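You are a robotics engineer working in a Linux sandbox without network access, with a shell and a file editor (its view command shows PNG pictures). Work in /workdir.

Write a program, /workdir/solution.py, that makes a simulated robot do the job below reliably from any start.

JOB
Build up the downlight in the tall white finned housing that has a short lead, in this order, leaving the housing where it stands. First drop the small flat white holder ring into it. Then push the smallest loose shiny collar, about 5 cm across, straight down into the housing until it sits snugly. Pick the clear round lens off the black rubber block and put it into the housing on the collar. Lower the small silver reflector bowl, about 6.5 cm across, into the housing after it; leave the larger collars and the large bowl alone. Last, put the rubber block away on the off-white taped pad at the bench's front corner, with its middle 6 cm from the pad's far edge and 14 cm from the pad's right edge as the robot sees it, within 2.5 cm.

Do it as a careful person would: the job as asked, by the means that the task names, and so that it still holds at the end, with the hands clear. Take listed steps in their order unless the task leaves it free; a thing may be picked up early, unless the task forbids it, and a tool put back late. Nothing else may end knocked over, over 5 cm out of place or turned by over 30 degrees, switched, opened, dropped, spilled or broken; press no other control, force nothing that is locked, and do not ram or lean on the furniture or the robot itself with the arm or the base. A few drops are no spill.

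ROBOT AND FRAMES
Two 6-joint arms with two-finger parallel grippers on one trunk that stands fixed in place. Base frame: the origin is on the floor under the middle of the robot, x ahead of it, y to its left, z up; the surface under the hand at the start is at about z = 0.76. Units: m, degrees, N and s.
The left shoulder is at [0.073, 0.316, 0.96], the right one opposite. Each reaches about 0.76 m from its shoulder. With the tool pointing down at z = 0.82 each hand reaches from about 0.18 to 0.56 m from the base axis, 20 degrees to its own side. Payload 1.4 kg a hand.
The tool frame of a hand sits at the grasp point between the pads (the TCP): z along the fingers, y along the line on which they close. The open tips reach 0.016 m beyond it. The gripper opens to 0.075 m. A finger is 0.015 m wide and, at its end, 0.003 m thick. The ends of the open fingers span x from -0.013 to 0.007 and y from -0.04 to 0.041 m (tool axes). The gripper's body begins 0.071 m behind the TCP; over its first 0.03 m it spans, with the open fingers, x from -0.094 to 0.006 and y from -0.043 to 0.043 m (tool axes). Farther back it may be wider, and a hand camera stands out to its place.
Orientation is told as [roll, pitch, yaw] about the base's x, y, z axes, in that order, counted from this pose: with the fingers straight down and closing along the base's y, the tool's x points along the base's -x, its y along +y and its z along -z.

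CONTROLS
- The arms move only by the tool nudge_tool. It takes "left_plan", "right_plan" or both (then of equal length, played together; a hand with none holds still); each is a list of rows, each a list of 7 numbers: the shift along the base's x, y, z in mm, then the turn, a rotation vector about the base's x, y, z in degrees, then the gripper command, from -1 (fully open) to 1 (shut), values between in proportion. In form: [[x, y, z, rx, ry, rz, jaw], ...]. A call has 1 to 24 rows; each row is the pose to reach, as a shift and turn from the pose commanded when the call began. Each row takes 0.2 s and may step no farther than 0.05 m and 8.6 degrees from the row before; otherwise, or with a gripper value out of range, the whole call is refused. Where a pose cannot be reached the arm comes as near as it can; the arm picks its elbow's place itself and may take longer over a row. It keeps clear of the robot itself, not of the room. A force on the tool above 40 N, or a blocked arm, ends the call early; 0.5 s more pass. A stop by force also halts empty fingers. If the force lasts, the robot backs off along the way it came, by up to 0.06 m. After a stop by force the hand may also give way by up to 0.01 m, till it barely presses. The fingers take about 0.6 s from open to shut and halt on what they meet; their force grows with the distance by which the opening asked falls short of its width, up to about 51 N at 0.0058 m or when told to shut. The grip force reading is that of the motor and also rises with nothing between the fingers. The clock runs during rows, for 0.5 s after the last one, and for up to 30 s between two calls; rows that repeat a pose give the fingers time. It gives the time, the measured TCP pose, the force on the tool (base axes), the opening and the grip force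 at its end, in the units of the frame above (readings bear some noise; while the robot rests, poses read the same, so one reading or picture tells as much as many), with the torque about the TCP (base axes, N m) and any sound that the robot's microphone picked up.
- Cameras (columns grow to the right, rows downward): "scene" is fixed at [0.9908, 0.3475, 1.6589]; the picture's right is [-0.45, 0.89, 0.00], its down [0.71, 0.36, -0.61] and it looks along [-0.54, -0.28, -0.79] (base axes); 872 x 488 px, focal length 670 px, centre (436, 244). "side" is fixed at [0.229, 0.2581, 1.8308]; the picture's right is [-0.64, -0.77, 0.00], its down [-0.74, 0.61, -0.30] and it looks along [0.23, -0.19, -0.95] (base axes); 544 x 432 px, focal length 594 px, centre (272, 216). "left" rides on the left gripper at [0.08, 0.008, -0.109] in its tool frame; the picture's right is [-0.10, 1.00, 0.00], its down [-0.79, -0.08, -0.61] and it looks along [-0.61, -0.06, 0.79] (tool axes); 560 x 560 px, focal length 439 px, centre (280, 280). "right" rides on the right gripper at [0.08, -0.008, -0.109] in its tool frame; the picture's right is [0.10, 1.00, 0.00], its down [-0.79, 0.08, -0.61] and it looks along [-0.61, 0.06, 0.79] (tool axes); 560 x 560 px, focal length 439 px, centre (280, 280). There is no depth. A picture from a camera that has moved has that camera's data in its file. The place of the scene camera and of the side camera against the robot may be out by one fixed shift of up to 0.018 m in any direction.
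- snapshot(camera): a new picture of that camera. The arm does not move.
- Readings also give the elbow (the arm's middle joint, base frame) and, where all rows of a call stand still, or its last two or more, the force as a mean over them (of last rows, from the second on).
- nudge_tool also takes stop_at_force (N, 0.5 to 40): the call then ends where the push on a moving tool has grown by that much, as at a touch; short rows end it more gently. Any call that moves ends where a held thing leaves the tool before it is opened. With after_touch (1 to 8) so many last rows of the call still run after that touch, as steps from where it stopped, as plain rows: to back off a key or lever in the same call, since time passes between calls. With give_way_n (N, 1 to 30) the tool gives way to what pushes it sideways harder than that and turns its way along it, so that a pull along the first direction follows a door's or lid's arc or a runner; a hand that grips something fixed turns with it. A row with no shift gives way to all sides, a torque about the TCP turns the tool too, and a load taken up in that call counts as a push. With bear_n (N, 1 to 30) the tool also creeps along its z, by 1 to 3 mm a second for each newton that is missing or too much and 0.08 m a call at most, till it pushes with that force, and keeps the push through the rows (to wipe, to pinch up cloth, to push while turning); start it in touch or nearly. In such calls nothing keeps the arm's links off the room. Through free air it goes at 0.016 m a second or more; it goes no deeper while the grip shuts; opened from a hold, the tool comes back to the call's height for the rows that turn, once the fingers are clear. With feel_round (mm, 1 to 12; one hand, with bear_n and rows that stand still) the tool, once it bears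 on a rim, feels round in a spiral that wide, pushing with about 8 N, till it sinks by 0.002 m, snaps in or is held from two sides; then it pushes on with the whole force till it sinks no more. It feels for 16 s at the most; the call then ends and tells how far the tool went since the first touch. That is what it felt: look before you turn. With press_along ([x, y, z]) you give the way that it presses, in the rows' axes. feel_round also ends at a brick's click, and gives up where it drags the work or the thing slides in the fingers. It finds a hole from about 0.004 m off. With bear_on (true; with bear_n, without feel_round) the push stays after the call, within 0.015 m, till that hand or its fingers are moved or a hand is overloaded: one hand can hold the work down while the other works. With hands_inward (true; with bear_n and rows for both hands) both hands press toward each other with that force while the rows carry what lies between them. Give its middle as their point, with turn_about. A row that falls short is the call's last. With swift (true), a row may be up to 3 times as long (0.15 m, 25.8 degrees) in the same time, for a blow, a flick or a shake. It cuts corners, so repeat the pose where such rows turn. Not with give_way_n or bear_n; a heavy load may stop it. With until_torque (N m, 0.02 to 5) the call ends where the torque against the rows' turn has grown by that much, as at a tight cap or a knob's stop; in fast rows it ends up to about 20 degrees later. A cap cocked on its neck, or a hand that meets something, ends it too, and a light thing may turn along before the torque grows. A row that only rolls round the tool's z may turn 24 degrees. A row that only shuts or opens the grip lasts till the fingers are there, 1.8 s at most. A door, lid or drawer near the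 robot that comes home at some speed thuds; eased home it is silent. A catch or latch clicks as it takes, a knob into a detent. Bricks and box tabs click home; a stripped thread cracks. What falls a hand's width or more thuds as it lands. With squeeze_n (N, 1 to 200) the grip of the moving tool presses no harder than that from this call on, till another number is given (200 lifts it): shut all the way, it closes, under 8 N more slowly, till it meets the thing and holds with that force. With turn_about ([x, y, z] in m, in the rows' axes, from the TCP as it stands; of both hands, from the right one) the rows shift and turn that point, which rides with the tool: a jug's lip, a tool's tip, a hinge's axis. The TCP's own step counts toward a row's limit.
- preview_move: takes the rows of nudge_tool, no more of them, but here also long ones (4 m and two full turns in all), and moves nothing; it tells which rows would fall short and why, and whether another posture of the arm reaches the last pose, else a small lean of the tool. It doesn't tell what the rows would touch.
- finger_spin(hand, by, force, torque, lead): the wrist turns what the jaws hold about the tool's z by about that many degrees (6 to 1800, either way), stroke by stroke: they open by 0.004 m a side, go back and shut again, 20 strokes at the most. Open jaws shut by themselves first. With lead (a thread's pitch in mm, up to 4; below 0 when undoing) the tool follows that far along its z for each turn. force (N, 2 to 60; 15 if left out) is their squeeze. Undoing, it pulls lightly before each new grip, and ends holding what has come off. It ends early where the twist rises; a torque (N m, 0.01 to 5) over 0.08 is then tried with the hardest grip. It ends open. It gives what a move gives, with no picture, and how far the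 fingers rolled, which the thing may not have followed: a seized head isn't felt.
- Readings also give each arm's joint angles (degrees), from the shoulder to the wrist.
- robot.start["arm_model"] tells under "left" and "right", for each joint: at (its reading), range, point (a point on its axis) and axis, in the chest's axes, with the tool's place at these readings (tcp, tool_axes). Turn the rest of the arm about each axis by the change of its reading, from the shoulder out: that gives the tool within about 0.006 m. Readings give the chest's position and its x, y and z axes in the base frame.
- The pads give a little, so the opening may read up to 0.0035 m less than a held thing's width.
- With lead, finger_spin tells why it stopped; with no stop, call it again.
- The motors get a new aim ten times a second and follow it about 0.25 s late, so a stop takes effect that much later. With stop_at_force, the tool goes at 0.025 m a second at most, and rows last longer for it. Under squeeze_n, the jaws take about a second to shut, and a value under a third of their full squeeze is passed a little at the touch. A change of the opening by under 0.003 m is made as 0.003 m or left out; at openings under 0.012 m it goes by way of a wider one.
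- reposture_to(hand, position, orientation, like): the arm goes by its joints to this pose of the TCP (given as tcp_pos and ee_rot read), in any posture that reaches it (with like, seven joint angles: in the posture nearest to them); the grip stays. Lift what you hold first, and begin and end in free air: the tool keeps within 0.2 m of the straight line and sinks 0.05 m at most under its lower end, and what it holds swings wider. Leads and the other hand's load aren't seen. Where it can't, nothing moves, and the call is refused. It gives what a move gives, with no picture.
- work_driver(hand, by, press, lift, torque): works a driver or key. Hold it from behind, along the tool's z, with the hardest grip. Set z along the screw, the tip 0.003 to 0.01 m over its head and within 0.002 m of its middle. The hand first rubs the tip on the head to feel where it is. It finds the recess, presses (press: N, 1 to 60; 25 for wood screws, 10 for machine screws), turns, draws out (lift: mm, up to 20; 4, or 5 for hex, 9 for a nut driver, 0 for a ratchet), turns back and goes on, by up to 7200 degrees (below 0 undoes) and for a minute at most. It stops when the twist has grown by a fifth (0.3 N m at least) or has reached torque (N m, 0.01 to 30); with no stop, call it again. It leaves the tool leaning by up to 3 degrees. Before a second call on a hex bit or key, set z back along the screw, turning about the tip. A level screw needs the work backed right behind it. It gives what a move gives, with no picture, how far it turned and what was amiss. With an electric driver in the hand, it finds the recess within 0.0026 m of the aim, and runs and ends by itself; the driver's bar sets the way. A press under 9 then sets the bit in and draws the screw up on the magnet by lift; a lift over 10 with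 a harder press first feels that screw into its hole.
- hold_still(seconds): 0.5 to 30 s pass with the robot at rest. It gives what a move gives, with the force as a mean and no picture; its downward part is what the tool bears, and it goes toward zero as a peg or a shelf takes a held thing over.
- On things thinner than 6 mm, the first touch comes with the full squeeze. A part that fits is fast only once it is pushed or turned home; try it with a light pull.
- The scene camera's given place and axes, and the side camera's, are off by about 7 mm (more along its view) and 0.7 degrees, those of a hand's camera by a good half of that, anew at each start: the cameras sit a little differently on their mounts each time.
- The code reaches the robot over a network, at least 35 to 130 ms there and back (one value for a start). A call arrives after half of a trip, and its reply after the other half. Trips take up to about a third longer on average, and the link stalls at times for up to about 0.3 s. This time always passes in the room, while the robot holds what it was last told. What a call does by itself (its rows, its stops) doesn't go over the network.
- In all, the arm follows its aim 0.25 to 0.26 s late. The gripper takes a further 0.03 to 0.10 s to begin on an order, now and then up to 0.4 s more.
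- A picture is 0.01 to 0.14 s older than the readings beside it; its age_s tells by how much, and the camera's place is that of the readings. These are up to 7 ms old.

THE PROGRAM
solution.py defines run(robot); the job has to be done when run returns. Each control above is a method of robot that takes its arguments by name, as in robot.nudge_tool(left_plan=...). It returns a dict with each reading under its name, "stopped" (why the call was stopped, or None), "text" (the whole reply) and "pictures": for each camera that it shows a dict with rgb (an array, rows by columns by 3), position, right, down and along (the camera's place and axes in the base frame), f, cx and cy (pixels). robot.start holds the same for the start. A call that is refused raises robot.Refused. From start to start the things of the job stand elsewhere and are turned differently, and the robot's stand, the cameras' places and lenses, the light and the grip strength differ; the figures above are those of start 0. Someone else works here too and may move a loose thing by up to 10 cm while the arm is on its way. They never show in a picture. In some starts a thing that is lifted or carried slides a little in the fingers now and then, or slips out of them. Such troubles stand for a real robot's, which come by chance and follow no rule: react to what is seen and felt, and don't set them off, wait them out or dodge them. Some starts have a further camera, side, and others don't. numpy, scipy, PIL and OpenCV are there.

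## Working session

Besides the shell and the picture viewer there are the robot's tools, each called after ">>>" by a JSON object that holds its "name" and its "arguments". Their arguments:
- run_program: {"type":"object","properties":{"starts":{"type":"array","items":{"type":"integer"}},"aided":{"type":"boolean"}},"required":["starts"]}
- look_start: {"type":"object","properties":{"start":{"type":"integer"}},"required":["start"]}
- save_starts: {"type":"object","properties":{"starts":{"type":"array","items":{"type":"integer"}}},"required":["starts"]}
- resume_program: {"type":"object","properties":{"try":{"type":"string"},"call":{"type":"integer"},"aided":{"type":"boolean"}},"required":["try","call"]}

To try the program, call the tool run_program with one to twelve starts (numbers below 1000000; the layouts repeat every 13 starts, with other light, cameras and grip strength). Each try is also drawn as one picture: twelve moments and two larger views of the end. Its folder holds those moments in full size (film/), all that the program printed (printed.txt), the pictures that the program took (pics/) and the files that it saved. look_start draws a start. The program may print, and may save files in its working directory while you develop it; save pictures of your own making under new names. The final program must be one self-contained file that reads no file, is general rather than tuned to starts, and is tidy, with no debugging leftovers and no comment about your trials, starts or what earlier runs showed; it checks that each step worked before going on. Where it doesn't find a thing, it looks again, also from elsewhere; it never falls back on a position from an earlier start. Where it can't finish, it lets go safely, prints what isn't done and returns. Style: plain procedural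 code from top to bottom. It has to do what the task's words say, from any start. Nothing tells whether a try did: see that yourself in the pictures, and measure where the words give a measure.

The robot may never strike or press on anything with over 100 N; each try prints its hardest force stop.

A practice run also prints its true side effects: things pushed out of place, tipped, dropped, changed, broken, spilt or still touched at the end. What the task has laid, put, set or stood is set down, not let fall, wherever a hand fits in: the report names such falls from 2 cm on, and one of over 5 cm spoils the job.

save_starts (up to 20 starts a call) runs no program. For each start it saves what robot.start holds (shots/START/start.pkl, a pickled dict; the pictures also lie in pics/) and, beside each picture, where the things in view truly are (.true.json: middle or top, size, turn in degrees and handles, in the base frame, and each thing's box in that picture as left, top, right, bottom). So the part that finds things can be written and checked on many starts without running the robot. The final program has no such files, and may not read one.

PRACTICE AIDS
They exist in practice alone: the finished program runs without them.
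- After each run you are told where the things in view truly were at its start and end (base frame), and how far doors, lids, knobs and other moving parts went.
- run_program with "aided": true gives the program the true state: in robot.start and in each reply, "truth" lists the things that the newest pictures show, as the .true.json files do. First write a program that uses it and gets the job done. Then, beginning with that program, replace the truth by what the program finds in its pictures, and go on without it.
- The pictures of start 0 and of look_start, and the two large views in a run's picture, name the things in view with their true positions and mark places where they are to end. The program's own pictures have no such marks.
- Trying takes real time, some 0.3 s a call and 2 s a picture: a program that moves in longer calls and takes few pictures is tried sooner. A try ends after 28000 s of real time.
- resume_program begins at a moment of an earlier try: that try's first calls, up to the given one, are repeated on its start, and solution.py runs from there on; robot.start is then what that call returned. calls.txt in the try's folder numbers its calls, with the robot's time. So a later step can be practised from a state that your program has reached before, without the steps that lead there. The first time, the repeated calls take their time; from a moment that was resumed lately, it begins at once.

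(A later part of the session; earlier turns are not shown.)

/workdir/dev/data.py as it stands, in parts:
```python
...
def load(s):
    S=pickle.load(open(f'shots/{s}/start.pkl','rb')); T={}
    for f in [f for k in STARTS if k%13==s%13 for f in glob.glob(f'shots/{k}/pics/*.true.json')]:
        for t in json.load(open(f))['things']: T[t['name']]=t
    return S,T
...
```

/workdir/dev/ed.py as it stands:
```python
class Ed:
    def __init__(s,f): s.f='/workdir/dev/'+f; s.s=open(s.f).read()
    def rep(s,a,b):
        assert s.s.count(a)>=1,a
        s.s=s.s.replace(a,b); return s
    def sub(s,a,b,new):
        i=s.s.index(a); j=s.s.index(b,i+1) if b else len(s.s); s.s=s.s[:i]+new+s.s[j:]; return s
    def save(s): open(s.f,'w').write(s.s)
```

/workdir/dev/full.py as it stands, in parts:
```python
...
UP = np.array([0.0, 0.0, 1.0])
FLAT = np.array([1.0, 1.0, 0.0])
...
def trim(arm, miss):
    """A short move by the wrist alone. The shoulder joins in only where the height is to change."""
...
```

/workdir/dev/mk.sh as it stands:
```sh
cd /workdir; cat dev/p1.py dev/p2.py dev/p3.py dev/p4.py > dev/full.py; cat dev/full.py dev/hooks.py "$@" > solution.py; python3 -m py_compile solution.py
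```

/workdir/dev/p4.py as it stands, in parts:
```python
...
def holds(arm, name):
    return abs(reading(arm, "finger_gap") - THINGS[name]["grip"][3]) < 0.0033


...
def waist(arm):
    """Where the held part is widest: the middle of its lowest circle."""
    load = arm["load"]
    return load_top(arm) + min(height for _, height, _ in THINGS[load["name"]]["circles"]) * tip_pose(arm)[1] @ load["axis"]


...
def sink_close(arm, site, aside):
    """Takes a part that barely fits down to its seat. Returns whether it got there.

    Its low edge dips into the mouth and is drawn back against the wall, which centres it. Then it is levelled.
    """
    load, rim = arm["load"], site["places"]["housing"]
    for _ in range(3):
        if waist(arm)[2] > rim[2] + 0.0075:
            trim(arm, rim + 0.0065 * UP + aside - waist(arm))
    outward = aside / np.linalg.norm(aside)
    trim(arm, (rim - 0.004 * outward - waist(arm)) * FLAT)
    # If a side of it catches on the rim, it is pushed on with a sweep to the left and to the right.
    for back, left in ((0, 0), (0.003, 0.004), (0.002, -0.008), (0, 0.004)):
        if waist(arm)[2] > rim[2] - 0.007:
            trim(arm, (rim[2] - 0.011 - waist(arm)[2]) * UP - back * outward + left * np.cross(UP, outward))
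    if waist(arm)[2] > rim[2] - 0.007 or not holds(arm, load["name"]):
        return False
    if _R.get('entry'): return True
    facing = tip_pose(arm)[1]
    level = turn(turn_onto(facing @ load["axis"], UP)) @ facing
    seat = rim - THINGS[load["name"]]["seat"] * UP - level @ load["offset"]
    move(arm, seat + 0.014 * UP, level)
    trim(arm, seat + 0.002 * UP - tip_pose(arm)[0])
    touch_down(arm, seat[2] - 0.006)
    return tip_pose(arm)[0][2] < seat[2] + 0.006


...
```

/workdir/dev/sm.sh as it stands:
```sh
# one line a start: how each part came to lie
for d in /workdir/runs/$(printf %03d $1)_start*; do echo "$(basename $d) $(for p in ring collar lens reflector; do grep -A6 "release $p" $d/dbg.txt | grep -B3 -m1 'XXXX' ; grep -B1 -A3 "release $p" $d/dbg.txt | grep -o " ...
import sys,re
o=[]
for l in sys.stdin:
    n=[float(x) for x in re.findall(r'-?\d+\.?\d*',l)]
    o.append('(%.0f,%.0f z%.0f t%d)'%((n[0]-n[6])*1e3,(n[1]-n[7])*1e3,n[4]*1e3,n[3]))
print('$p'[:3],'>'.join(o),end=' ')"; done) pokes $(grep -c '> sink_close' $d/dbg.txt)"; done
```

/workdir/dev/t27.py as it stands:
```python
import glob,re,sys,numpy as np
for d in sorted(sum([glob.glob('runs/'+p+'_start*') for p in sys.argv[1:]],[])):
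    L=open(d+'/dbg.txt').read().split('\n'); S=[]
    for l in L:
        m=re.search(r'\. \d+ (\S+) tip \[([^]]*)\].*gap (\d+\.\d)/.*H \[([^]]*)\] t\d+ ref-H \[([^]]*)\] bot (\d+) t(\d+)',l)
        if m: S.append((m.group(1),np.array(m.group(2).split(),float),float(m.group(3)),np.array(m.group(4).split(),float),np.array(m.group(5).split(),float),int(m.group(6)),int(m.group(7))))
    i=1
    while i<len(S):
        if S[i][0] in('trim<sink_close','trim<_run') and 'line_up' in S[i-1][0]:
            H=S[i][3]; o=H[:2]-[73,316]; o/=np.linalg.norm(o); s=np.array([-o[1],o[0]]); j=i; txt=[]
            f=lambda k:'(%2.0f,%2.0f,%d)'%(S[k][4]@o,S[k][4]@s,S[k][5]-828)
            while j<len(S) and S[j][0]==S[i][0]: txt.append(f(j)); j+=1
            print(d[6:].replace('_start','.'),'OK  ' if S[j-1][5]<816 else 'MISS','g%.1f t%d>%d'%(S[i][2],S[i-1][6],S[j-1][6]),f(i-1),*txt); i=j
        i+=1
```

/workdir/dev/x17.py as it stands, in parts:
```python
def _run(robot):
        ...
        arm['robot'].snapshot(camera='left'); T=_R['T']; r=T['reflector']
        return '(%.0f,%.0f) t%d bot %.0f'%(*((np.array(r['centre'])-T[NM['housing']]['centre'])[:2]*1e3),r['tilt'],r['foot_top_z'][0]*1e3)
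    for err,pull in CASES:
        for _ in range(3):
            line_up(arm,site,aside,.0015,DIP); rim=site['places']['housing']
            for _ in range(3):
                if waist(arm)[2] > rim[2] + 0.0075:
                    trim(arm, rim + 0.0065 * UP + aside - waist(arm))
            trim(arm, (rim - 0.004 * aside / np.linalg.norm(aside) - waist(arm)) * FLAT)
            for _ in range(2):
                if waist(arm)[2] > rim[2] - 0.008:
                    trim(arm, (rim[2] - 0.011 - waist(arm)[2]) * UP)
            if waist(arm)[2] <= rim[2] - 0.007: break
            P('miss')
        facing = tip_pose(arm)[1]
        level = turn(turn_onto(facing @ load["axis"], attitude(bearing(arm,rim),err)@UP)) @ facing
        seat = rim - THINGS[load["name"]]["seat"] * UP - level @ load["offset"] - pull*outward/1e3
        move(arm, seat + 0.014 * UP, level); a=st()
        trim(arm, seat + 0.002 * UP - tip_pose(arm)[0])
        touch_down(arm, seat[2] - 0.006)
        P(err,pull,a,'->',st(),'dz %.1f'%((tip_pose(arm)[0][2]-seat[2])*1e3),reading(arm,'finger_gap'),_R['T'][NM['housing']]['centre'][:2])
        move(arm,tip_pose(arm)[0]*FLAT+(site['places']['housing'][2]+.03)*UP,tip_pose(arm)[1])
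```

>>> {"name": "resume_program", "arguments": {"try": "053_start109", "call": 133, "aided": true}}

```text
start 109: the program ran to its end; ended at 316 s after 249 calls; force stops 0; side effects: reflector is still touched; picture: runs/058_start109/film.png
truly, at the start (base frame, m): holder ring middle [0.516, 0.435, 0.762], turned -82.0 degrees; downlight housing middle [0.598, 0.131, 0.794], turned -64.0 degrees; reflector collar middle [0.41, 0.09, 0.774], turned -90.0 degrees; first housing mouth top [0.598, 0.131, 0.775], turned -56.0 degrees; lens middle [0.39, 0.19, 0.785], turned -90.0 degrees; reflector middle [0.43, 0.29, 0.776], turned -90.0 degrees; rubber block middle [0.39, 0.19, 0.772], turned -90.0 degrees; taped work pad top [0.384, -0.132, 0.762], turned -90.0 degrees; right driver bit middle [0.375, -0.255, 0.917], turned to -0.0 degrees (shut 0.0, open 360.0); right torque collar middle [0.375, -0.255, 0.971], turned to 60.0 degrees (shut 0.0, open 200.0); tape roll middle [0.499, -0.318, 0.786], turned -90.0 degrees; LED test bulb middle [0.417, -0.451, 0.69], turned 0.0 degrees; right start lever middle [0.388, -0.276, 1.057], turned to -0.0 degrees (shut 0.0, open 4.0); rail light plug middle [0.554, -0.461, 0.701], turned 180.0 degrees; electric screwdriver middle [0.376, -0.255, 1.085], turned -60.0 degrees; tissue paper middle [0.314, -0.165, 0.762], its own corners [[0.274, -0.146, 0.762], [0.295, -0.205, 0.762], [0.353, -0.183, 0.762], [0.332, -0.125, 0.762]], 100% lying open
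truly, at the end (base frame, m): holder ring middle [0.591, 0.133, 0.778], turned -119.0 degrees; downlight housing middle [0.593, 0.132, 0.794], turned -67.0 degrees; reflector collar middle [0.592, 0.133, 0.79], turned -78.0 degrees; first housing mouth top [0.593, 0.132, 0.775], turned -59.0 degrees; lens middle [0.592, 0.133, 0.805], turned -109.0 degrees; reflector middle [0.592, 0.133, 0.856], turned -107.0 degrees; rubber block middle [0.39, 0.19, 0.772], turned -90.0 degrees; taped work pad top [0.384, -0.132, 0.762], turned -90.0 degrees; lead connector middle [0.508, 0.113, 0.763], turned -91.0 degrees; right driver bit middle [0.375, -0.255, 0.917], turned to -0.0 degrees (shut 0.0, open 360.0); right torque collar middle [0.375, -0.255, 0.971], turned to 60.0 degrees (shut 0.0, open 200.0); tape roll middle [0.499, -0.318, 0.786], turned -90.0 degrees; screw middle [0.615, -0.012, 0.762], turned 106.0 degrees; screw middle [0.607, -0.013, 0.762], turned -78.0 degrees; screw middle [0.608, -0.017, 0.766], turned -58.0 degrees; screw bag middle [0.672, -0.011, 0.784]
truly, parts that move: right driver bit turns from 0 (shut) to 360 (open) degrees: -0 at the start, -0 to -0 on the way, -0 at the end; right torque collar turns from 0 (shut) to 200 (open) degrees: 60 at the start, 60 to 60 on the way, 60 at the end; right start lever turns from 0 (shut) to 4 (open) degrees: -0 at the start, -0 to -0 on the way, -0 at the end
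calls 249 pics 61 real 273 s cpu 9
```

```bash
cd /workdir; python3 dev/t27.py 058
```

```text
58.109 OK   g29.6 t14>11 (-1, 1,5) ( 0, 0,-3) (-1, 1,-6) (-3,-0,-7) (-4, 1,-21)
58.109 OK   g29.9 t14>11 ( 3, 0,3) ( 4, 1,-2) ( 2, 2,-6) (-4, 1,-9) (-4, 1,-21)
58.109 OK   g30.2 t12>9 ( 1, 0,5) ( 3, 0,-2) ( 0, 0,-8) (-2, 0,-9) (-3, 1,-24)
58.109 OK   g30.6 t13>11 ( 1, 0,3) ( 1, 0,-2) (-1,-1,-8) (-4, 1,-9) (-4, 1,-20)
58.109 OK   g30.9 t13>11 ( 1, 1,3) (-2,-1,-8) (-3,-1,-9) (-3,-0,-22)
58.109 OK   g31.0 t12>9 ( 1, 0,2) ( 1, 0,-6) (-4,-0,-8) (-3,-0,-21)
58.109 OK   g31.0 t12>9 ( 1, 0,7) (-2,-2,-6) (-4,-0,-7) (-4,-0,-19)
58.109 OK   g31.2 t13>11 (-2,-1,2) ( 2, 1,-1) (-1,-0,-5) (-6, 1,-7) (-4, 1,-19)
58.109 OK   g31.4 t13>11 ( 0, 0,2) (-1,-0,-8) (-3,-0,-9) (-4, 1,-21)
58.109 OK   g31.4 t13>10 ( 2, 1,7) ( 1,-2,-3) ( 0, 0,-7) (-4, 1,-8) (-4,-0,-21)
58.109 OK   g31.4 t14>12 (-1,-0,2) ( 0,-1,-6) (-3,-0,-8) (-4, 1,-22)
58.109 OK   g31.5 t13>10 ( 0, 0,3) (-2,-2,-9) (-3,-0,-9) (-4, 1,-23)
58.109 OK   g31.7 t14>12 (-2,-1,3) (-3,-1,-6) (-5, 0,-8) (-4, 1,-20)
58.109 MISS g31.7 t11>9 ( 2, 1,6) ( 0,-1,-5) (-3,-0,-5) (-0, 1,-6) (-0, 1,-7) ( 0,-1,-9) ( 0, 0,-9)
58.109 OK   g32.3 t10>8 ( 1, 0,8) ( 1,-1,-2) ( 1,-1,-3) (-3,-0,-5) (-3, 1,-18)
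58.109 OK   g32.3 t11>9 ( 2, 1,6) (-1,-0,-4) (-3,-0,-6) (-3, 1,-19)
```

```bash
cd /workdir/dev && python3 - <<'E'
from ed import Ed
e=Ed('p4.py')
e.rep('''    outward = aside / np.linalg.norm(aside)
    trim(arm, (rim - 0.004 * outward - waist(arm)) * FLAT)
    # If a side of it catches on the rim, it is pushed on with a sweep to the left and to the right.
    for back, left in ((0, 0), (0.003, 0.004), (0.002, -0.008), (0, 0.004)):
        if waist(arm)[2] > rim[2] - 0.007:
            trim(arm, (rim[2] - 0.011 - waist(arm)[2]) * UP - back * outward + left * np.cross(UP, outward))
    if waist(arm)[2] > rim[2] - 0.007 or not holds(arm, load["name"]):
        return False
    if _R.get('entry'): return True
''','''    trim(arm, (rim - 0.004 * aside / np.linalg.norm(aside) - waist(arm)) * FLAT)
    for _ in range(2):
        if waist(arm)[2] > rim[2] - 0.007:
            trim(arm, (rim[2] - 0.011 - waist(arm)[2]) * UP)
    if waist(arm)[2] > rim[2] - 0.007:
        return False
''')
e.save()
E
cd /workdir; sh dev/mk.sh
```

```text
(no output)
```

>>> {"name": "run_program", "arguments": {"starts": [102,109,111,112,113,114,115,116], "aided": true}}

```text
start 102: the program ran to its end; ended at 214 s after 243 calls; force stops 0; side effects: none; picture: runs/059_start102/film.png
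truly, at the start (base frame, m): holder ring middle [0.493, 0.3, 0.762], turned -178.0 degrees; downlight housing middle [0.543, 0.145, 0.794], turned 35.0 degrees; reflector collar middle [0.36, 0.04, 0.774], turned -90.0 degrees; first housing mouth top [0.543, 0.145, 0.775], turned 43.0 degrees; lens middle [0.34, 0.14, 0.785], turned -90.0 degrees; reflector middle [0.38, 0.24, 0.776], turned -90.0 degrees; rubber block middle [0.34, 0.14, 0.772], turned -90.0 degrees; taped work pad top [0.334, -0.182, 0.762], turned -90.0 degrees; right driver bit middle [0.325, -0.305, 0.917], turned to -0.0 degrees (shut 0.0, open 360.0); tape roll middle [0.449, -0.368, 0.786], turned -90.0 degrees; right torque collar middle [0.325, -0.305, 0.971], turned to 60.0 degrees (shut 0.0, open 200.0); right start lever middle [0.338, -0.326, 1.057], turned to -0.0 degrees (shut 0.0, open 4.0); LED test bulb middle [0.367, -0.501, 0.69], turned 0.0 degrees; rail light plug middle [0.504, -0.511, 0.701], turned 180.0 degrees; electric screwdriver middle [0.326, -0.305, 1.085], turned -60.0 degrees; tissue paper middle [0.264, -0.215, 0.762], its own corners [[0.224, -0.196, 0.762], [0.245, -0.255, 0.762], [0.303, -0.233, 0.762], [0.282, -0.175, 0.762]], 100% lying open
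truly, at the end (base frame, m): downlight housing middle [0.543, 0.145, 0.794], turned 35.0 degrees; reflector collar middle [0.544, 0.144, 0.79], turned -63.0 degrees; lens middle [0.543, 0.146, 0.805], turned -106.0 degrees; reflector middle [0.543, 0.145, 0.812], turned -116.0 degrees; rubber block middle [0.416, -0.193, 0.774], turned -144.0 degrees; taped work pad top [0.334, -0.182, 0.762], turned -90.0 degrees; right driver bit middle [0.325, -0.305, 0.917], turned to -0.0 degrees (shut 0.0, open 360.0); tape roll middle [0.449, -0.368, 0.786], turned -90.0 degrees; right torque collar middle [0.325, -0.305, 0.971], turned to 60.0 degrees (shut 0.0, open 200.0); right start lever middle [0.338, -0.326, 1.057], turned to -0.0 degrees (shut 0.0, open 4.0); LED test bulb middle [0.367, -0.501, 0.69], turned 0.0 degrees; rail light plug middle [0.504, -0.511, 0.701], turned 180.0 degrees; electric screwdriver middle [0.326, -0.305, 1.085], turned -60.0 degrees; tissue paper middle [0.264, -0.215, 0.762], its own corners [[0.224, -0.196, 0.762], [0.245, -0.255, 0.762], [0.303, -0.233, 0.762], [0.282, -0.175, 0.762]], 100% lying open; test lamp switch middle [0.56, -0.519, 0.703], turned to -11.0 degrees (shut -11.0, open 11.0); right direction switch middle [0.304, -0.318, 1.143], slid to -0.0 (shut 0.0, open 0.01)
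truly, parts that move: right driver bit turns from 0 (shut) to 360 (open) degrees: -0 at the start, -0 to -0 on the way, -0 at the end; right torque collar turns from 0 (shut) to 200 (open) degrees: 60 at the start, 60 to 60 on the way, 60 at the end; right start lever turns from 0 (shut) to 4 (open) degrees: -0 at the start, -0 to -0 on the way, -0 at the end; test lamp switch turns from -11 (shut) to 11 (open) degrees: -11 at the start, -11 to -11 on the way, -11 at the end; right direction switch slides from 0 (shut) to 10 (open) mm: -0 at the start, -0 to -0 on the way, -0 at the end
reflector: the reflector is not to be seen under the hand
done
calls 243 pics 74 real 308 s cpu 21

start 109: the program ran to its end; ended at 321 s after 342 calls; force stops 0; side effects: none; picture: runs/059_start109/film.png
truly, at the start (base frame, m): holder ring middle [0.516, 0.435, 0.762], turned -82.0 degrees; downlight housing middle [0.598, 0.131, 0.794], turned -64.0 degrees; reflector collar middle [0.41, 0.09, 0.774], turned -90.0 degrees; first housing mouth top [0.598, 0.131, 0.775], turned -56.0 degrees; lens middle [0.39, 0.19, 0.785], turned -90.0 degrees; reflector middle [0.43, 0.29, 0.776], turned -90.0 degrees; rubber block middle [0.39, 0.19, 0.772], turned -90.0 degrees; taped work pad top [0.384, -0.132, 0.762], turned -90.0 degrees; right driver bit middle [0.375, -0.255, 0.917], turned to -0.0 degrees (shut 0.0, open 360.0); right torque collar middle [0.375, -0.255, 0.971], turned to 60.0 degrees (shut 0.0, open 200.0); tape roll middle [0.499, -0.318, 0.786], turned -90.0 degrees; LED test bulb middle [0.417, -0.451, 0.69], turned 0.0 degrees; right start lever middle [0.388, -0.276, 1.057], turned to -0.0 degrees (shut 0.0, open 4.0);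 rail light plug middle [0.554, -0.461, 0.701], turned 180.0 degrees; electric screwdriver middle [0.376, -0.255, 1.085], turned -60.0 degrees; tissue paper middle [0.314, -0.165, 0.762], its own corners [[0.274, -0.146, 0.762], [0.295, -0.205, 0.762], [0.353, -0.183, 0.762], [0.332, -0.125, 0.762]], 100% lying open
truly, at the end (base frame, m): holder ring middle [0.595, 0.132, 0.778], turned -115.0 degrees; downlight housing middle [0.595, 0.132, 0.794], turned -63.0 degrees; reflector collar middle [0.595, 0.133, 0.79], turned -74.0 degrees; first housing mouth top [0.595, 0.132, 0.775], turned -55.0 degrees; reflector middle [0.595, 0.132, 0.812], turned -107.0 degrees; rubber block middle [0.454, -0.148, 0.774], turned -138.0 degrees; taped work pad top [0.384, -0.132, 0.762], turned -90.0 degrees; right driver bit middle [0.375, -0.255, 0.917], turned to -0.0 degrees (shut 0.0, open 360.0); right torque collar middle [0.375, -0.255, 0.971], turned to 60.0 degrees (shut 0.0, open 200.0); tape roll middle [0.499, -0.318, 0.786], turned -90.0 degrees; LED test bulb middle [0.417, -0.451, 0.69], turned 0.0 degrees; right start lever middle [0.388, -0.276, 1.057], turned to -0.0 degrees (shut 0.0, open 4.0); rail light plug middle [0.554, -0.461, 0.701], turned 180.0 degrees; electric screwdriver middle [0.376, -0.255, 1.085], turned -60.0 degrees; tissue paper middle [0.314, -0.165, 0.762], its own corners [[0.274, -0.146, 0.762], [0.295, -0.205, 0.762], [0.353, -0.183, 0.762], [0.332, -0.125, 0.762]], 100% lying open; test lamp switch middle [0.61, -0.469, 0.703], turned to -11.0 degrees (shut -11.0, open 11.0)
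truly, parts that move: right driver bit turns from 0 (shut) to 360 (open) degrees: -0 at the start, -0 to -0 on the way, -0 at the end; right torque collar turns from 0 (shut) to 200 (open) degrees: 60 at the start, 60 to 60 on the way, 60 at the end; right start lever turns from 0 (shut) to 4 (open) degrees: -0 at the start, -0 to -0 on the way, -0 at the end; test lamp switch turns from -11 (shut) to 11 (open) degrees: -11 at the start, -11 to -11 on the way, -11 at the end
reflector: the reflector would not go into the housing
block: the block is not to be seen under the hand
done
calls 342 pics 101 real 441 s cpu 32

start 111: the program ran to its end; ended at 228 s after 268 calls; force stops 1, the hardest at 143 N; side effects: none; picture: runs/059_start111/film.png
truly, at the start (base frame, m): holder ring middle [0.6, 0.202, 0.762], turned -92.0 degrees; downlight housing middle [0.597, 0.033, 0.794], turned 115.0 degrees; reflector collar middle [0.41, -0.01, 0.774], turned -90.0 degrees; first housing mouth top [0.597, 0.033, 0.775], turned 123.0 degrees; lens middle [0.39, 0.09, 0.785], turned -90.0 degrees; reflector middle [0.43, 0.19, 0.776], turned -90.0 degrees; rubber block middle [0.39, 0.09, 0.772], turned -90.0 degrees; taped work pad top [0.384, -0.232, 0.762], turned -90.0 degrees; right torque collar middle [0.375, -0.355, 0.971], turned to 60.0 degrees (shut 0.0, open 200.0); electric screwdriver middle [0.376, -0.355, 1.085], turned -60.0 degrees; right driver bit middle [0.374, -0.355, 0.917], turned to -0.0 degrees (shut 0.0, open 360.0); tissue paper middle [0.36, 0.306, 0.762], its own corners [[0.351, 0.303, 0.764], [0.356, 0.297, 0.76], [0.369, 0.308, 0.76], [0.363, 0.315, 0.76]], 100% lying open; tissue paper middle [0.314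, -0.265, 0.762], its own corners [[0.274, -0.246, 0.762], [0.295, -0.305, 0.762], [0.353, -0.283, 0.762], [0.332, -0.225, 0.762]], 100% lying open; right start lever middle [0.388, -0.376, 1.057], turned to -0.0 degrees (shut 0.0, open 4.0); large reflector collar middle [0.418, 0.652, 0.78], turned -22.0 degrees; small downlight housing middle [0.541, -0.219, 0.783], turned -90.0 degrees
truly, at the end (base frame, m): holder ring middle [0.597, 0.033, 0.778], turned -87.0 degrees; downlight housing middle [0.597, 0.033, 0.794], turned 116.0 degrees; reflector collar middle [0.597, 0.034, 0.79], turned -68.0 degrees; first housing mouth top [0.597, 0.033, 0.775], turned 124.0 degrees; lens middle [0.598, 0.034, 0.805], turned -113.0 degrees; reflector middle [0.597, 0.032, 0.812], turned -97.0 degrees; rubber block middle [0.444, -0.242, 0.774], turned -83.0 degrees; taped work pad top [0.384, -0.232, 0.762], turned -90.0 degrees; electric screwdriver middle [0.376, -0.355, 1.085], turned -60.0 degrees; right torque collar middle [0.375, -0.355, 0.971], turned to 60.0 degrees (shut 0.0, open 200.0); right start lever middle [0.388, -0.376, 1.057], turned to -0.0 degrees (shut 0.0, open 4.0); right driver bit middle [0.374, -0.355, 0.917], turned to -0.0 degrees (shut 0.0, open 360.0); tissue paper middle [0.314, -0.265, 0.762], its own corners [[0.274, -0.246, 0.762], [0.295, -0.305, 0.762], [0.353, -0.283, 0.762], [0.332, -0.225, 0.762]], 100% lying open; tissue paper middle [0.36, 0.306, 0.762], its own corners [[0.351, 0.303, 0.764], [0.356, 0.297, 0.76], [0.369, 0.308, 0.76], [0.363, 0.315, 0.76]], 100% lying open
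truly, parts that move: right torque collar turns from 0 (shut) to 200 (open) degrees: 60 at the start, 60 to 60 on the way, 60 at the end; right driver bit turns from 0 (shut) to 360 (open) degrees: -0 at the start, -0 to -0 on the way, -0 at the end; right start lever turns from 0 (shut) to 4 (open) degrees: -0 at the start, -0 to -0 on the way, -0 at the end; first housing right screw turns from 1800 (shut) to 0 (open) degrees: -0 at the start, -0 to -0 on the way, -0 at the end
collar: stopped (left hand): the held thing left the tool; the commanded pose is now the m
while setting it back: stopped (left hand): the force on the tool passed its limit at 143 N (the readings are fro
done
calls 268 pics 80 real 305 s cpu 24

start 112: the program ran to its end; ended at 189 s after 223 calls; force stops 0; side effects: none; picture: runs/059_start112/film.png
truly, at the start (base frame, m): holder ring middle [0.593, 0.202, 0.762], turned 20.0 degrees; downlight housing middle [0.572, 0.058, 0.794], turned 121.0 degrees; reflector collar middle [0.41, -0.01, 0.774], turned -90.0 degrees; first housing mouth top [0.572, 0.058, 0.775], turned 129.0 degrees; lens middle [0.39, 0.09, 0.785], turned -90.0 degrees; reflector middle [0.43, 0.19, 0.776], turned -90.0 degrees; rubber block middle [0.39, 0.09, 0.772], turned -90.0 degrees; taped work pad top [0.384, -0.232, 0.762], turned -90.0 degrees; right torque collar middle [0.375, -0.355, 0.971], turned to 60.0 degrees (shut 0.0, open 200.0); electric screwdriver middle [0.376, -0.355, 1.085], turned -60.0 degrees; right driver bit middle [0.374, -0.355, 0.917], turned to -0.0 degrees (shut 0.0, open 360.0); tissue paper middle [0.314, -0.265, 0.762], its own corners [[0.274, -0.246, 0.762], [0.295, -0.305, 0.762],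 [0.353, -0.283, 0.762], [0.332, -0.225, 0.762]], 100% lying open; right start lever middle [0.388, -0.376, 1.057], turned to -0.0 degrees (shut 0.0, open 4.0); tissue paper middle [0.36, 0.306, 0.762], its own corners [[0.351, 0.303, 0.764], [0.356, 0.297, 0.76], [0.369, 0.308, 0.76], [0.363, 0.315, 0.76]], 100% lying open; large reflector collar middle [0.418, 0.652, 0.78], turned -22.0 degrees; small downlight housing middle [0.541, -0.219, 0.783], turned -90.0 degrees
truly, at the end (base frame, m): holder ring middle [0.571, 0.059, 0.778], turned 10.0 degrees; downlight housing middle [0.571, 0.058, 0.794], turned 121.0 degrees; reflector collar middle [0.571, 0.058, 0.79], turned -71.0 degrees; first housing mouth top [0.571, 0.058, 0.775], turned 129.0 degrees; lens middle [0.573, 0.058, 0.805], turned -117.0 degrees; reflector middle [0.572, 0.058, 0.812], turned -98.0 degrees; rubber block middle [0.455, -0.24, 0.774], turned -83.0 degrees; taped work pad top [0.384, -0.232, 0.762], turned -90.0 degrees; electric screwdriver middle [0.376, -0.355, 1.085], turned -60.0 degrees; right start lever middle [0.388, -0.376, 1.057], turned to -0.0 degrees (shut 0.0, open 4.0); right torque collar middle [0.375, -0.355, 0.971], turned to 60.0 degrees (shut 0.0, open 200.0); right driver bit middle [0.374, -0.355, 0.917], turned to -0.0 degrees (shut 0.0, open 360.0); tissue paper middle [0.314, -0.265, 0.762], its own corners [[0.274, -0.246, 0.762], [0.295, -0.305, 0.762], [0.353, -0.283, 0.762], [0.332, -0.225, 0.762]], 100% lying open; tissue paper middle [0.36, 0.306, 0.762], its own corners [[0.351, 0.303, 0.764], [0.356, 0.297, 0.76], [0.369, 0.308, 0.76], [0.363, 0.315, 0.76]], 100% lying open
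truly, parts that move: right torque collar turns from 0 (shut) to 200 (open) degrees: 60 at the start, 60 to 60 on the way, 60 at the end; right driver bit turns from 0 (shut) to 360 (open) degrees: -0 at the start, -0 to -0 on the way, -0 at the end; right start lever turns from 0 (shut) to 4 (open) degrees: -0 at the start, -0 to -0 on the way, -0 at the end
done
calls 223 pics 67 real 261 s cpu 20

start 113: the program ran to its end; ended at 226 s after 263 calls; force stops 0; side effects: none; picture: runs/059_start113/film.png
truly, at the start (base frame, m): holder ring middle [0.62, 0.364, 0.762], turned 21.0 degrees; downlight housing middle [0.62, 0.203, 0.794], turned -34.0 degrees; reflector collar middle [0.41, 0.09, 0.774], turned -90.0 degrees; first housing mouth top [0.62, 0.203, 0.775], turned -26.0 degrees; lens middle [0.39, 0.19, 0.785], turned -90.0 degrees; reflector middle [0.43, 0.29, 0.776], turned -90.0 degrees; rubber block middle [0.39, 0.19, 0.772], turned -90.0 degrees; taped work pad top [0.384, -0.132, 0.762], turned -90.0 degrees; right driver bit middle [0.375, -0.255, 0.917], turned to -0.0 degrees (shut 0.0, open 360.0); right torque collar middle [0.375, -0.255, 0.971], turned to 60.0 degrees (shut 0.0, open 200.0); tape roll middle [0.499, -0.318, 0.786], turned -90.0 degrees; LED test bulb middle [0.417, -0.451, 0.69], turned 0.0 degrees; right start lever middle [0.388, -0.276, 1.057], turned to -0.0 degrees (shut 0.0, open 4.0); rail light plug middle [0.554, -0.461, 0.701], turned 180.0 degrees; electric screwdriver middle [0.376, -0.255, 1.085], turned -60.0 degrees; tissue paper middle [0.314, -0.165, 0.762], its own corners [[0.274, -0.146, 0.762], [0.295, -0.205, 0.762], [0.353, -0.183, 0.762], [0.332, -0.125, 0.762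]], 100% lying open
truly, at the end (base frame, m): downlight housing middle [0.619, 0.203, 0.794], turned -33.0 degrees; reflector collar middle [0.615, 0.204, 0.79], turned -68.0 degrees; lens middle [0.617, 0.205, 0.805], turned -98.0 degrees; reflector middle [0.619, 0.203, 0.812], turned -99.0 degrees; rubber block middle [0.454, -0.146, 0.774], turned -139.0 degrees; taped work pad top [0.384, -0.132, 0.762], turned -90.0 degrees; right driver bit middle [0.375, -0.255, 0.917], turned to -0.0 degrees (shut 0.0, open 360.0); right torque collar middle [0.375, -0.255, 0.971], turned to 60.0 degrees (shut 0.0, open 200.0); tape roll middle [0.499, -0.318, 0.786], turned -90.0 degrees; LED test bulb middle [0.417, -0.451, 0.69], turned 0.0 degrees; right start lever middle [0.388, -0.276, 1.057], turned to -0.0 degrees (shut 0.0, open 4.0); rail light plug middle [0.554, -0.461, 0.701], turned 180.0 degrees; electric screwdriver middle [0.376, -0.255, 1.085], turned -60.0 degrees; tissue paper middle [0.314, -0.165, 0.762], its own corners [[0.274, -0.146, 0.762], [0.295, -0.205, 0.762], [0.353, -0.183, 0.762], [0.332, -0.125, 0.762]], 100% lying open; right direction switch middle [0.354, -0.268, 1.143], slid to -0.0 (shut 0.0, open 0.01); test lamp switch middle [0.61, -0.469, 0.703], turned to -11.0 degrees (shut -11.0, open 11.0)
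truly, parts that move: right driver bit turns from 0 (shut) to 360 (open) degrees: -0 at the start, -0 to -0 on the way, -0 at the end; right torque collar turns from 0 (shut) to 200 (open) degrees: 60 at the start, 60 to 60 on the way, 60 at the end; right start lever turns from 0 (shut) to 4 (open) degrees: -0 at the start, -0 to -0 on the way, -0 at the end; right direction switch slides from 0 (shut) to 10 (open) mm: -0 at the start, -0 to -0 on the way, -0 at the end; test lamp switch turns from -11 (shut) to 11 (open) degrees: -11 at the start, -11 to -11 on the way, -11 at the end
ring: the ring is not to be seen under the hand
ring: stopped (left hand): the held thing left the tool; the commanded pose is now the mea
done
calls 263 pics 86 real 319 s cpu 25

start 114: the program ran to its end; ended at 208 s after 226 calls; force stops 0; side effects: none; picture: runs/059_start114/film.png
truly, at the start (base frame, m): holder ring middle [0.58, 0.275, 0.762], turned 167.0 degrees; downlight housing middle [0.516, 0.05, 0.794], turned 4.0 degrees; reflector collar middle [0.41, -0.01, 0.774], turned -90.0 degrees; first housing mouth top [0.516, 0.05, 0.775], turned 12.0 degrees; lens middle [0.39, 0.09, 0.785], turned -90.0 degrees; reflector middle [0.43, 0.19, 0.776], turned -90.0 degrees; rubber block middle [0.39, 0.09, 0.772], turned -90.0 degrees; taped work pad top [0.384, -0.232, 0.762], turned -90.0 degrees; right torque collar middle [0.375, -0.355, 0.971], turned to 60.0 degrees (shut 0.0, open 200.0); electric screwdriver middle [0.376, -0.355, 1.085], turned -60.0 degrees; right driver bit middle [0.374, -0.355, 0.917], turned to -0.0 degrees (shut 0.0, open 360.0); tissue paper middle [0.314, -0.265, 0.762], its own corners [[0.274, -0.246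, 0.762], [0.295, -0.305, 0.762], [0.353, -0.283, 0.762], [0.332, -0.225, 0.762]], 100% lying open; tissue paper middle [0.36, 0.306, 0.762], its own corners [[0.351, 0.303, 0.764], [0.356, 0.297, 0.76], [0.369, 0.308, 0.76], [0.363, 0.315, 0.76]], 100% lying open; large reflector collar middle [0.418, 0.652, 0.78], turned -22.0 degrees; lead connector middle [0.502, -0.036, 0.763], turned -27.0 degrees; downlight lead middle [0.516, 0.0, 0.764]
truly, at the end (base frame, m): holder ring middle [0.515, 0.05, 0.778], turned 141.0 degrees; downlight housing middle [0.516, 0.05, 0.794], turned 3.0 degrees; reflector collar middle [0.514, 0.05, 0.79], turned -117.0 degrees; first housing mouth top [0.516, 0.05, 0.775], turned 11.0 degrees; lens middle [0.516, 0.051, 0.805], turned -117.0 degrees; reflector middle [0.516, 0.05, 0.812], turned -100.0 degrees; rubber block middle [0.455, -0.256, 0.774], turned -86.0 degrees; taped work pad top [0.384, -0.232, 0.762], turned -90.0 degrees; electric screwdriver middle [0.376, -0.355, 1.085], turned -60.0 degrees; right torque collar middle [0.375, -0.355, 0.971], turned to 60.0 degrees (shut 0.0, open 200.0); right driver bit middle [0.374, -0.355, 0.917], turned to -0.0 degrees (shut 0.0, open 360.0); tissue paper middle [0.314, -0.265, 0.762], its own corners [[0.274, -0.246, 0.762], [0.295, -0.305, 0.762], [0.353, -0.283, 0.762], [0.332, -0.225, 0.762]], 100% lying open; tissue paper middle [0.36, 0.306, 0.762], its own corners [[0.351, 0.303, 0.764], [0.356, 0.297, 0.76], [0.369, 0.308, 0.76], [0.363, 0.315, 0.76]], 100% lying open
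truly, parts that move: right torque collar turns from 0 (shut) to 200 (open) degrees: 60 at the start, 60 to 60 on the way, 60 at the end; right driver bit turns from 0 (shut) to 360 (open) degrees: -0 at the start, -0 to -0 on the way, -0 at the end
done
calls 226 pics 67 real 284 s cpu 20

start 115: the program ran to its end; ended at 225 s after 245 calls; force stops 0; side effects: none; picture: runs/059_start115/film.png
truly, at the start (base frame, m): holder ring middle [0.493, 0.3, 0.762], turned -178.0 degrees; downlight housing middle [0.543, 0.145, 0.794], turned 35.0 degrees; reflector collar middle [0.36, 0.04, 0.774], turned -90.0 degrees; first housing mouth top [0.543, 0.145, 0.775], turned 43.0 degrees; lens middle [0.34, 0.14, 0.785], turned -90.0 degrees; reflector middle [0.38, 0.24, 0.776], turned -90.0 degrees; rubber block middle [0.34, 0.14, 0.772], turned -90.0 degrees; taped work pad top [0.334, -0.182, 0.762], turned -90.0 degrees; right driver bit middle [0.325, -0.305, 0.917], turned to -0.0 degrees (shut 0.0, open 360.0); tape roll middle [0.449, -0.368, 0.786], turned -90.0 degrees; right torque collar middle [0.325, -0.305, 0.971], turned to 60.0 degrees (shut 0.0, open 200.0); right start lever middle [0.338, -0.326, 1.057], turned to -0.0 degrees (shut 0.0, open 4.0); LED test bulb middle [0.367, -0.501, 0.69], turned 0.0 degrees; rail light plug middle [0.504, -0.511, 0.701], turned 180.0 degrees; electric screwdriver middle [0.326, -0.305, 1.085], turned -60.0 degrees; tissue paper middle [0.264, -0.215, 0.762], its own corners [[0.224, -0.196, 0.762], [0.245, -0.255, 0.762], [0.303, -0.233, 0.762], [0.282, -0.175, 0.762]], 100% lying open
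truly, at the end (base frame, m): downlight housing middle [0.543, 0.145, 0.794], turned 35.0 degrees; reflector collar middle [0.546, 0.146, 0.79], turned -62.0 degrees; first housing mouth top [0.543, 0.145, 0.775], turned 43.0 degrees; lens middle [0.547, 0.144, 0.805], turned -106.0 degrees; reflector middle [0.543, 0.145, 0.812], turned -94.0 degrees; rubber block middle [0.41, -0.184, 0.774], turned -144.0 degrees; taped work pad top [0.334, -0.182, 0.762], turned -90.0 degrees; right driver bit middle [0.325, -0.305, 0.917], turned to -0.0 degrees (shut 0.0, open 360.0); tape roll middle [0.449, -0.368, 0.786], turned -90.0 degrees; right torque collar middle [0.325, -0.305, 0.971], turned to 60.0 degrees (shut 0.0, open 200.0); right start lever middle [0.338, -0.326, 1.057], turned to -0.0 degrees (shut 0.0, open 4.0); LED test bulb middle [0.367, -0.501, 0.69], turned 0.0 degrees; rail light plug middle [0.504, -0.511, 0.701], turned 180.0 degrees; electric screwdriver middle [0.326, -0.305, 1.085], turned -60.0 degrees; tissue paper middle [0.264, -0.215, 0.762], its own corners [[0.224, -0.196, 0.762], [0.245, -0.255, 0.762], [0.303, -0.233, 0.762], [0.282, -0.175, 0.762]], 100% lying open; test lamp switch middle [0.56, -0.519, 0.703], turned to -11.0 degrees (shut -11.0, open 11.0)
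truly, parts that move: right driver bit turns from 0 (shut) to 360 (open) degrees: -0 at the start, -0 to -0 on the way, -0 at the end; right torque collar turns from 0 (shut) to 200 (open) degrees: 60 at the start, 60 to 60 on the way, 60 at the end; right start lever turns from 0 (shut) to 4 (open) degrees: -0 at the start, -0 to -0 on the way, -0 at the end; test lamp switch turns from -11 (shut) to 11 (open) degrees: -11 at the start, -11 to -11 on the way, -11 at the end
reflector: the reflector is not to be seen under the hand
done
calls 245 pics 78 real 317 s cpu 22

start 116: the program ran to its end; ended at 208 s after 225 calls; force stops 0; side effects: none; picture: runs/059_start116/film.png
truly, at the start (base frame, m): holder ring middle [0.437, 0.376, 0.762], turned 149.0 degrees; downlight housing middle [0.575, 0.148, 0.794], turned 71.0 degrees; reflector collar middle [0.41, 0.09, 0.774], turned -90.0 degrees; first housing mouth top [0.575, 0.148, 0.775], turned 79.0 degrees; lens middle [0.39, 0.19, 0.785], turned -90.0 degrees; reflector middle [0.43, 0.29, 0.776], turned -90.0 degrees; rubber block middle [0.39, 0.19, 0.772], turned -90.0 degrees; taped work pad top [0.384, -0.132, 0.762], turned -90.0 degrees; right driver bit middle [0.375, -0.255, 0.917], turned to -0.0 degrees (shut 0.0, open 360.0); right torque collar middle [0.375, -0.255, 0.971], turned to 60.0 degrees (shut 0.0, open 200.0); tape roll middle [0.499, -0.318, 0.786], turned -90.0 degrees; LED test bulb middle [0.417, -0.451, 0.69], turned 0.0 degrees; right start lever middle [0.388, -0.276, 1.057], turned to -0.0 degrees (shut 0.0, open 4.0); rail light plug middle [0.554, -0.461, 0.701], turned 180.0 degrees; electric screwdriver middle [0.376, -0.255, 1.085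], turned -60.0 degrees; tissue paper middle [0.314, -0.165, 0.762], its own corners [[0.274, -0.146, 0.762], [0.295, -0.205, 0.762], [0.353, -0.183, 0.762], [0.332, -0.125, 0.762]], 100% lying open
truly, at the end (base frame, m): holder ring middle [0.575, 0.146, 0.778], turned 54.0 degrees; downlight housing middle [0.575, 0.147, 0.794], turned 71.0 degrees; reflector collar middle [0.575, 0.145, 0.79], turned -76.0 degrees; first housing mouth top [0.575, 0.147, 0.775], turned 79.0 degrees; lens middle [0.578, 0.146, 0.805], turned -103.0 degrees; reflector middle [0.575, 0.147, 0.812], turned -105.0 degrees; rubber block middle [0.449, -0.146, 0.774], turned -135.0 degrees; taped work pad top [0.384, -0.132, 0.762], turned -90.0 degrees; right driver bit middle [0.375, -0.255, 0.917], turned to -0.0 degrees (shut 0.0, open 360.0); right torque collar middle [0.375, -0.255, 0.971], turned to 60.0 degrees (shut 0.0, open 200.0); tape roll middle [0.499, -0.318, 0.786], turned -90.0 degrees; LED test bulb middle [0.417, -0.451, 0.69], turned 0.0 degrees; right start lever middle [0.388, -0.276, 1.057], turned to -0.0 degrees (shut 0.0, open 4.0); rail light plug middle [0.554, -0.461, 0.701], turned 180.0 degrees; electric screwdriver middle [0.376, -0.255, 1.085], turned -60.0 degrees; tissue paper middle [0.314, -0.165, 0.762], its own corners [[0.274, -0.146, 0.762], [0.295, -0.205, 0.762], [0.353, -0.183, 0.762], [0.332, -0.125, 0.762]], 100% lying open
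truly, parts that move: right driver bit turns from 0 (shut) to 360 (open) degrees: -0 at the start, -0 to -0 on the way, -0 at the end; right torque collar turns from 0 (shut) to 200 (open) degrees: 60 at the start, 60 to 60 on the way, 60 at the end; right start lever turns from 0 (shut) to 4 (open) degrees: -0 at the start, -0 to -0 on the way, -0 at the end; right direction switch slides from 0 (shut) to 10 (open) mm: -0 at the start, -0 to -0 on the way, -0 at the end
done
calls 225 pics 66 real 283 s cpu 20
```

```bash
cd /workdir; awk '/> take \[.collar/{c++} c==1{print} c==2{exit}' runs/059_start111/dbg.txt | sed 's/^ *//; s/  */ /g; s/\[ /[/g' | cut -c1-170 | head -50; python3 dev/t27.py 059; sh dev/sm.sh 59
```

```text
> take ['collar', 31] t=43.0 call=56
. 57 gap>66.0 tip [371.1 13.9 932.9] F [0.3 -1.8 -2.1] gap 66.0/0 H [597 33 794] t0 rin-H [0 1] bot 776 t0
. 58 move<travel tip [410.2 -22.9 876.3] F [4.5 -4.8 0. ] gap 66.0/0 H [597 33 794] t0 rin-H [0 1] bot 776 t0
. 59 move<travel tip [409.8 -22.7 826.7] F [-0.1 -0.1 3. ] gap 66.0/0 H [597 33 794] t0 rin-H [0 1] bot 776 t0
[17] confirm collar [407.8 -17.8 794. ] d [-1.2 3. 4.9] tilt [0.1 1.9] q 0.89 err [-2.2 -7.8 6. ]
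. 61 move<take tip [407.3 -16.6 803.9] F [-1. -0.5 0.9] gap 66.0/0 H [597 33 794] t0 rin-H [0 1] bot 776 t0
[18] confirm collar [409.4 -18.4 793.9] d [-0.1 -0.5 -0.2] tilt [-0.2 -0.1] q 0.89 err [-0.6 -8.4 5.9]
. 63 move<take tip [411.2 -21. 775.1] F [-1.1 0. 2.2] gap 66.0/0 H [597 33 794] t0 rin-H [0 1] bot 776 t0
. 64 gap>0.0 tip [410.8 -19.2 773. ] F [-0.9 0.7 2.2] gap 51.2/12 H [597 33 794] t0 rin-H [0 1] bot 776 t0
. 65 move<take tip [410.8 -18.7 792.1] F [1.5 -2.3 -3.5] gap 51.5/0 H [597 33 794] t0 col-H [-187 -42] bot 778 t0
[19] see_load collar [409.4 -17.9 814.1] d [0. 0.1 1.1] tilt [0.2 0.1] q 0.68 err [-0.6 -7.9 8.1]
> put_in ['collar'] t=52.0 call=66
> line_up [0.0025] t=52.0 call=66
SOUND heard: thud
. 67 move<rise tip [413.1 -20.9 881.6] F [-1.7 0.4 -2.3] gap 48.6/0 H [597 33 794] t0 col-H [-184 -45] bot 756 t22
STOPPED reposture_to stopped (left hand): the held thing left the tool; the commanded pose is now the measured one 
. 68 travel<line_up tip [413.4 -19.1 880. ] F [-0.1 -1.6 -0.3] gap 37.4/0 H [597 33 794] t0 col-H [-181 -51] bot 760 t0
< raised line_up RuntimeError('stopped (left hand): the held thing left the tool; the commanded pose is now the measured one')
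< raised put_in RuntimeError('stopped (left hand): the held thing left the tool; the commanded pose is now the measured one')
collar: stopped (left hand): the held thing left the tool; the commanded pose is now the measured one
> let_go [] t=53.6 call=68
STOPPED reposture_to stopped (left hand): the force on the tool passed its limit at 143 N (the readings are from after the stop); the commanded pose is now the measured o
. 70 move<let_go tip [415.2 -23.6 795.8] F [-1. 1.3 0.2] gap 0.0/0 H [597 33 794] t0 col-H [-181 -51] bot 760 t0
while setting it back: stopped (left hand): the force on the tool passed its limit at 143 N (the readings are from after the stop); the commanded pose is now the measured
. 71 move<rise tip [417.5 -24.5 880.4] F [-0.3 1.3 -2.3] gap 0.0/0 H [597 33 794] t0 col-H [-181 -51] bot 760 t0
. 72 gap>75.0 tip [417.5 -24.2 880.2] F [0.3 -0.2 -0.6] gap 74.6/0 H [597 33 794] t0 col-H [-181 -51] bot 760 t0
> look_inside ['collar'] t=59.4 call=72
. 73 travel<look_at tip [487.2 -3. 896. ] F [-10. 4.8 -1.6] gap 74.6/0 H [597 33 794] t0 col-H [-181 -51] bot 760 t0
. 74 travel<look_at tip [555.6 16.2 912.8] F [-10.9 4.8 -2.8] gap 74.6/0 H [597 33 794] t0 col-H [-181 -51] bot 760 t0
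. 75 move<travel tip [625.1 37.7 925.6] F [1. -0.6 0.8] gap 74.6/0 H [597 33 794] t0 col-H [-181 -51] bot 760 t0
[20] look_inside housing [597.5 31.2 835.8] d [2.4 1.2 1.6] tilt [0.3 -0.9] q 0.93 err [0.5 -1.8 8.8]
[21] look_inside collar [592.1 26.9 821.9] d [-5.7 -4.4 10. ] tilt [0.7 -2.8] q 0.58 err [176.1 44.9 33.9]
[22] look_inside ring [598.3 32.6 788. ] d [0. 1.1 1.2] tilt [-0. -0.9] q 0.99 err [1.3 -1.4 9. ]
< tip [625.1 37.7 925.6] gap 74.6 F [1. -0.6 0.8] None
> locate ['collar'] t=62.4 call=76
. 79 travel<look_at tip [540.7 30.5 927.4] F [5.5 -2.6 0.7] gap 74.6/0 H [597 33 794] t0 col-H [-181 -51] bot 760 t0
. 80 travel<look_at tip [455.8 20.2 927. ] F [10.3 -6. 2.2] gap 74.6/0 H [597 33 794] t0 col-H [-181 -51] bot 760 t0
. 81 move<travel tip [372.6 9.4 929.3] F [6. -7.3 2.1] gap 74.6/0 H [597 33 794] t0 col-H [-181 -51] bot 760 t0
[23] confirm collar [416.1 -28.7 789.9] d [-0.9 0.3 1.9] tilt [-1.2 0.7] q 0.83 err [0.1 -10.7 1.9]
59.102 OK   g31.2 t12>9 ( 1, 0,8) (-2, 2,-7) (-3, 1,-7) (-3,-0,-19)
59.109 MISS g30.6 t11>10 ( 0, 0,4) ( 0, 0,-5) (-2,-1,-6) ( 1,-1,-6) ( 4,-1,-7)
59.109 MISS g30.7 t11>10 ( 1, 0,4) ( 1, 0,-5) (-2,-2,-6) (-1,-1,-6) ( 4,-2,-6)
59.109 MISS g31.0 t11>11 ( 3,-1,5) ( 1,-1,-7) ( 0,-1,-7) ( 1,-1,-7) ( 3,-1,-7)
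59.109 MISS g31.2 t11>11 (-1,-1,5) (-2,-2,-7) (-3,-1,-6) ( 0,-1,-7) ( 3,-1,-7)
59.109 MISS g31.4 t12>11 ( 1,-1,6) (-0,-2,-4) (-3,-0,-6) ( 0, 0,-8) ( 3, 1,-8)
59.109 MISS g31.5 t12>12 ( 1, 0,2) ( 3,-1,-4) ( 1, 0,-7) (-2, 0,-8) ( 1, 0,-8) ( 3, 1,-9)
59.109 OK   g31.7 t11>9 ( 0, 0,5) ( 2,-0,-1) ( 1,-1,-3) (-4,-0,-5) (-3,-0,-18)
59.111 OK   g31.2 t10>8 ( 1,-0,2) ( 1,-0,-2) ( 1,-0,-5) (-3,-1,-7) (-3,-1,-19)
59.112 OK   g31.1 t12>10 ( 2, 0,3) ( 2, 0,-2) ( 0, 0,-6) (-4,-0,-8) (-4, 0,-21)
59.113 OK   g29.8 t11>8 ( 0, 0,3) ( 0, 0,-3) (-3, 0,-6) (-3, 0,-19)
59.114 OK   g30.4 t10>8 ( 1,-0,2) ( 2, 0,-4) ( 2, 0,-5) ( 2, 0,-5) (-4, 0,-7) (-4, 0,-21)
59.115 OK   g30.9 t11>8 ( 1,-1,4) ( 1, 0,-5) (-4, 1,-7) (-4, 1,-20)
59.116 OK   g30.0 t10>8 ( 0, 0,4) ( 1, 0,-4) (-3,-1,-7) (-3,-1,-20)
059_start102 rin (0,-1 z802 t3)>(0,-1 z776 t0) col (1,0 z808 t3)>(1,-1 z776 t0) len (0,0 z804 t2)>(0,0 z804 t0) ref (0,0 z795 t1)>(0,0 z795 t1)  pokes 1
059_start109 rin (-1,0 z806 t3)>(0,0 z776 t0) col (-1,2 z810 t1)>(-1,2 z776 t0) len (2,1 z805 t1)>(2,1 z804 t0) ref (0,0 z795 t1)>(0,0 z795 t1)  pokes 7
059_start111 rin (0,1 z800 t2)>(0,1 z776 t0) col (-1,2 z808 t1)>(-1,2 z776 t0) len (2,1 z811 t2)>(1,2 z804 t0) ref (0,-1 z795 t0)>(0,-1 z795 t0)  pokes 1
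059_start112 rin (-1,1 z804 t1)>(-1,0 z776 t0) col (0,0 z807 t5)>(-1,1 z776 t0) len (2,0 z804 t0)>(2,0 z804 t0) ref (1,0 z795 t1)>(1,0 z795 t1)  pokes 1
059_start113 rin (-4,0 z805 t1)>(-4,0 z776 t0) col (-3,1 z815 t1)>(-3,1 z776 t0) len (-1,2 z809 t1)>(-2,2 z804 t0) ref (0,0 z794 t1)>(0,0 z794 t1)  pokes 1
059_start114 rin (-1,0 z798 t4)>(-1,0 z776 t0) col (-1,0 z807 t1)>(-2,0 z776 t0) len (0,1 z806 t1)>(0,0 z804 t2) ref (0,0 z795 t1)>(0,0 z795 t1)  pokes 1
059_start115 rin (1,0 z801 t3)>(1,1 z776 t0) col (3,1 z809 t3)>(3,1 z776 t0) len (5,-1 z807 t1)>(5,-1 z804 t0) ref (0,0 z795 t1)>(0,0 z795 t1)  pokes 1
059_start116 rin (1,-1 z801 t2)>(0,-1 z776 t0) col (-1,-1 z809 t1)>(1,-3 z776 t0) len (4,-2 z804 t0)>(4,-2 z804 t0) ref (0,0 z795 t1)>(0,0 z795 t1)  pokes 1
```

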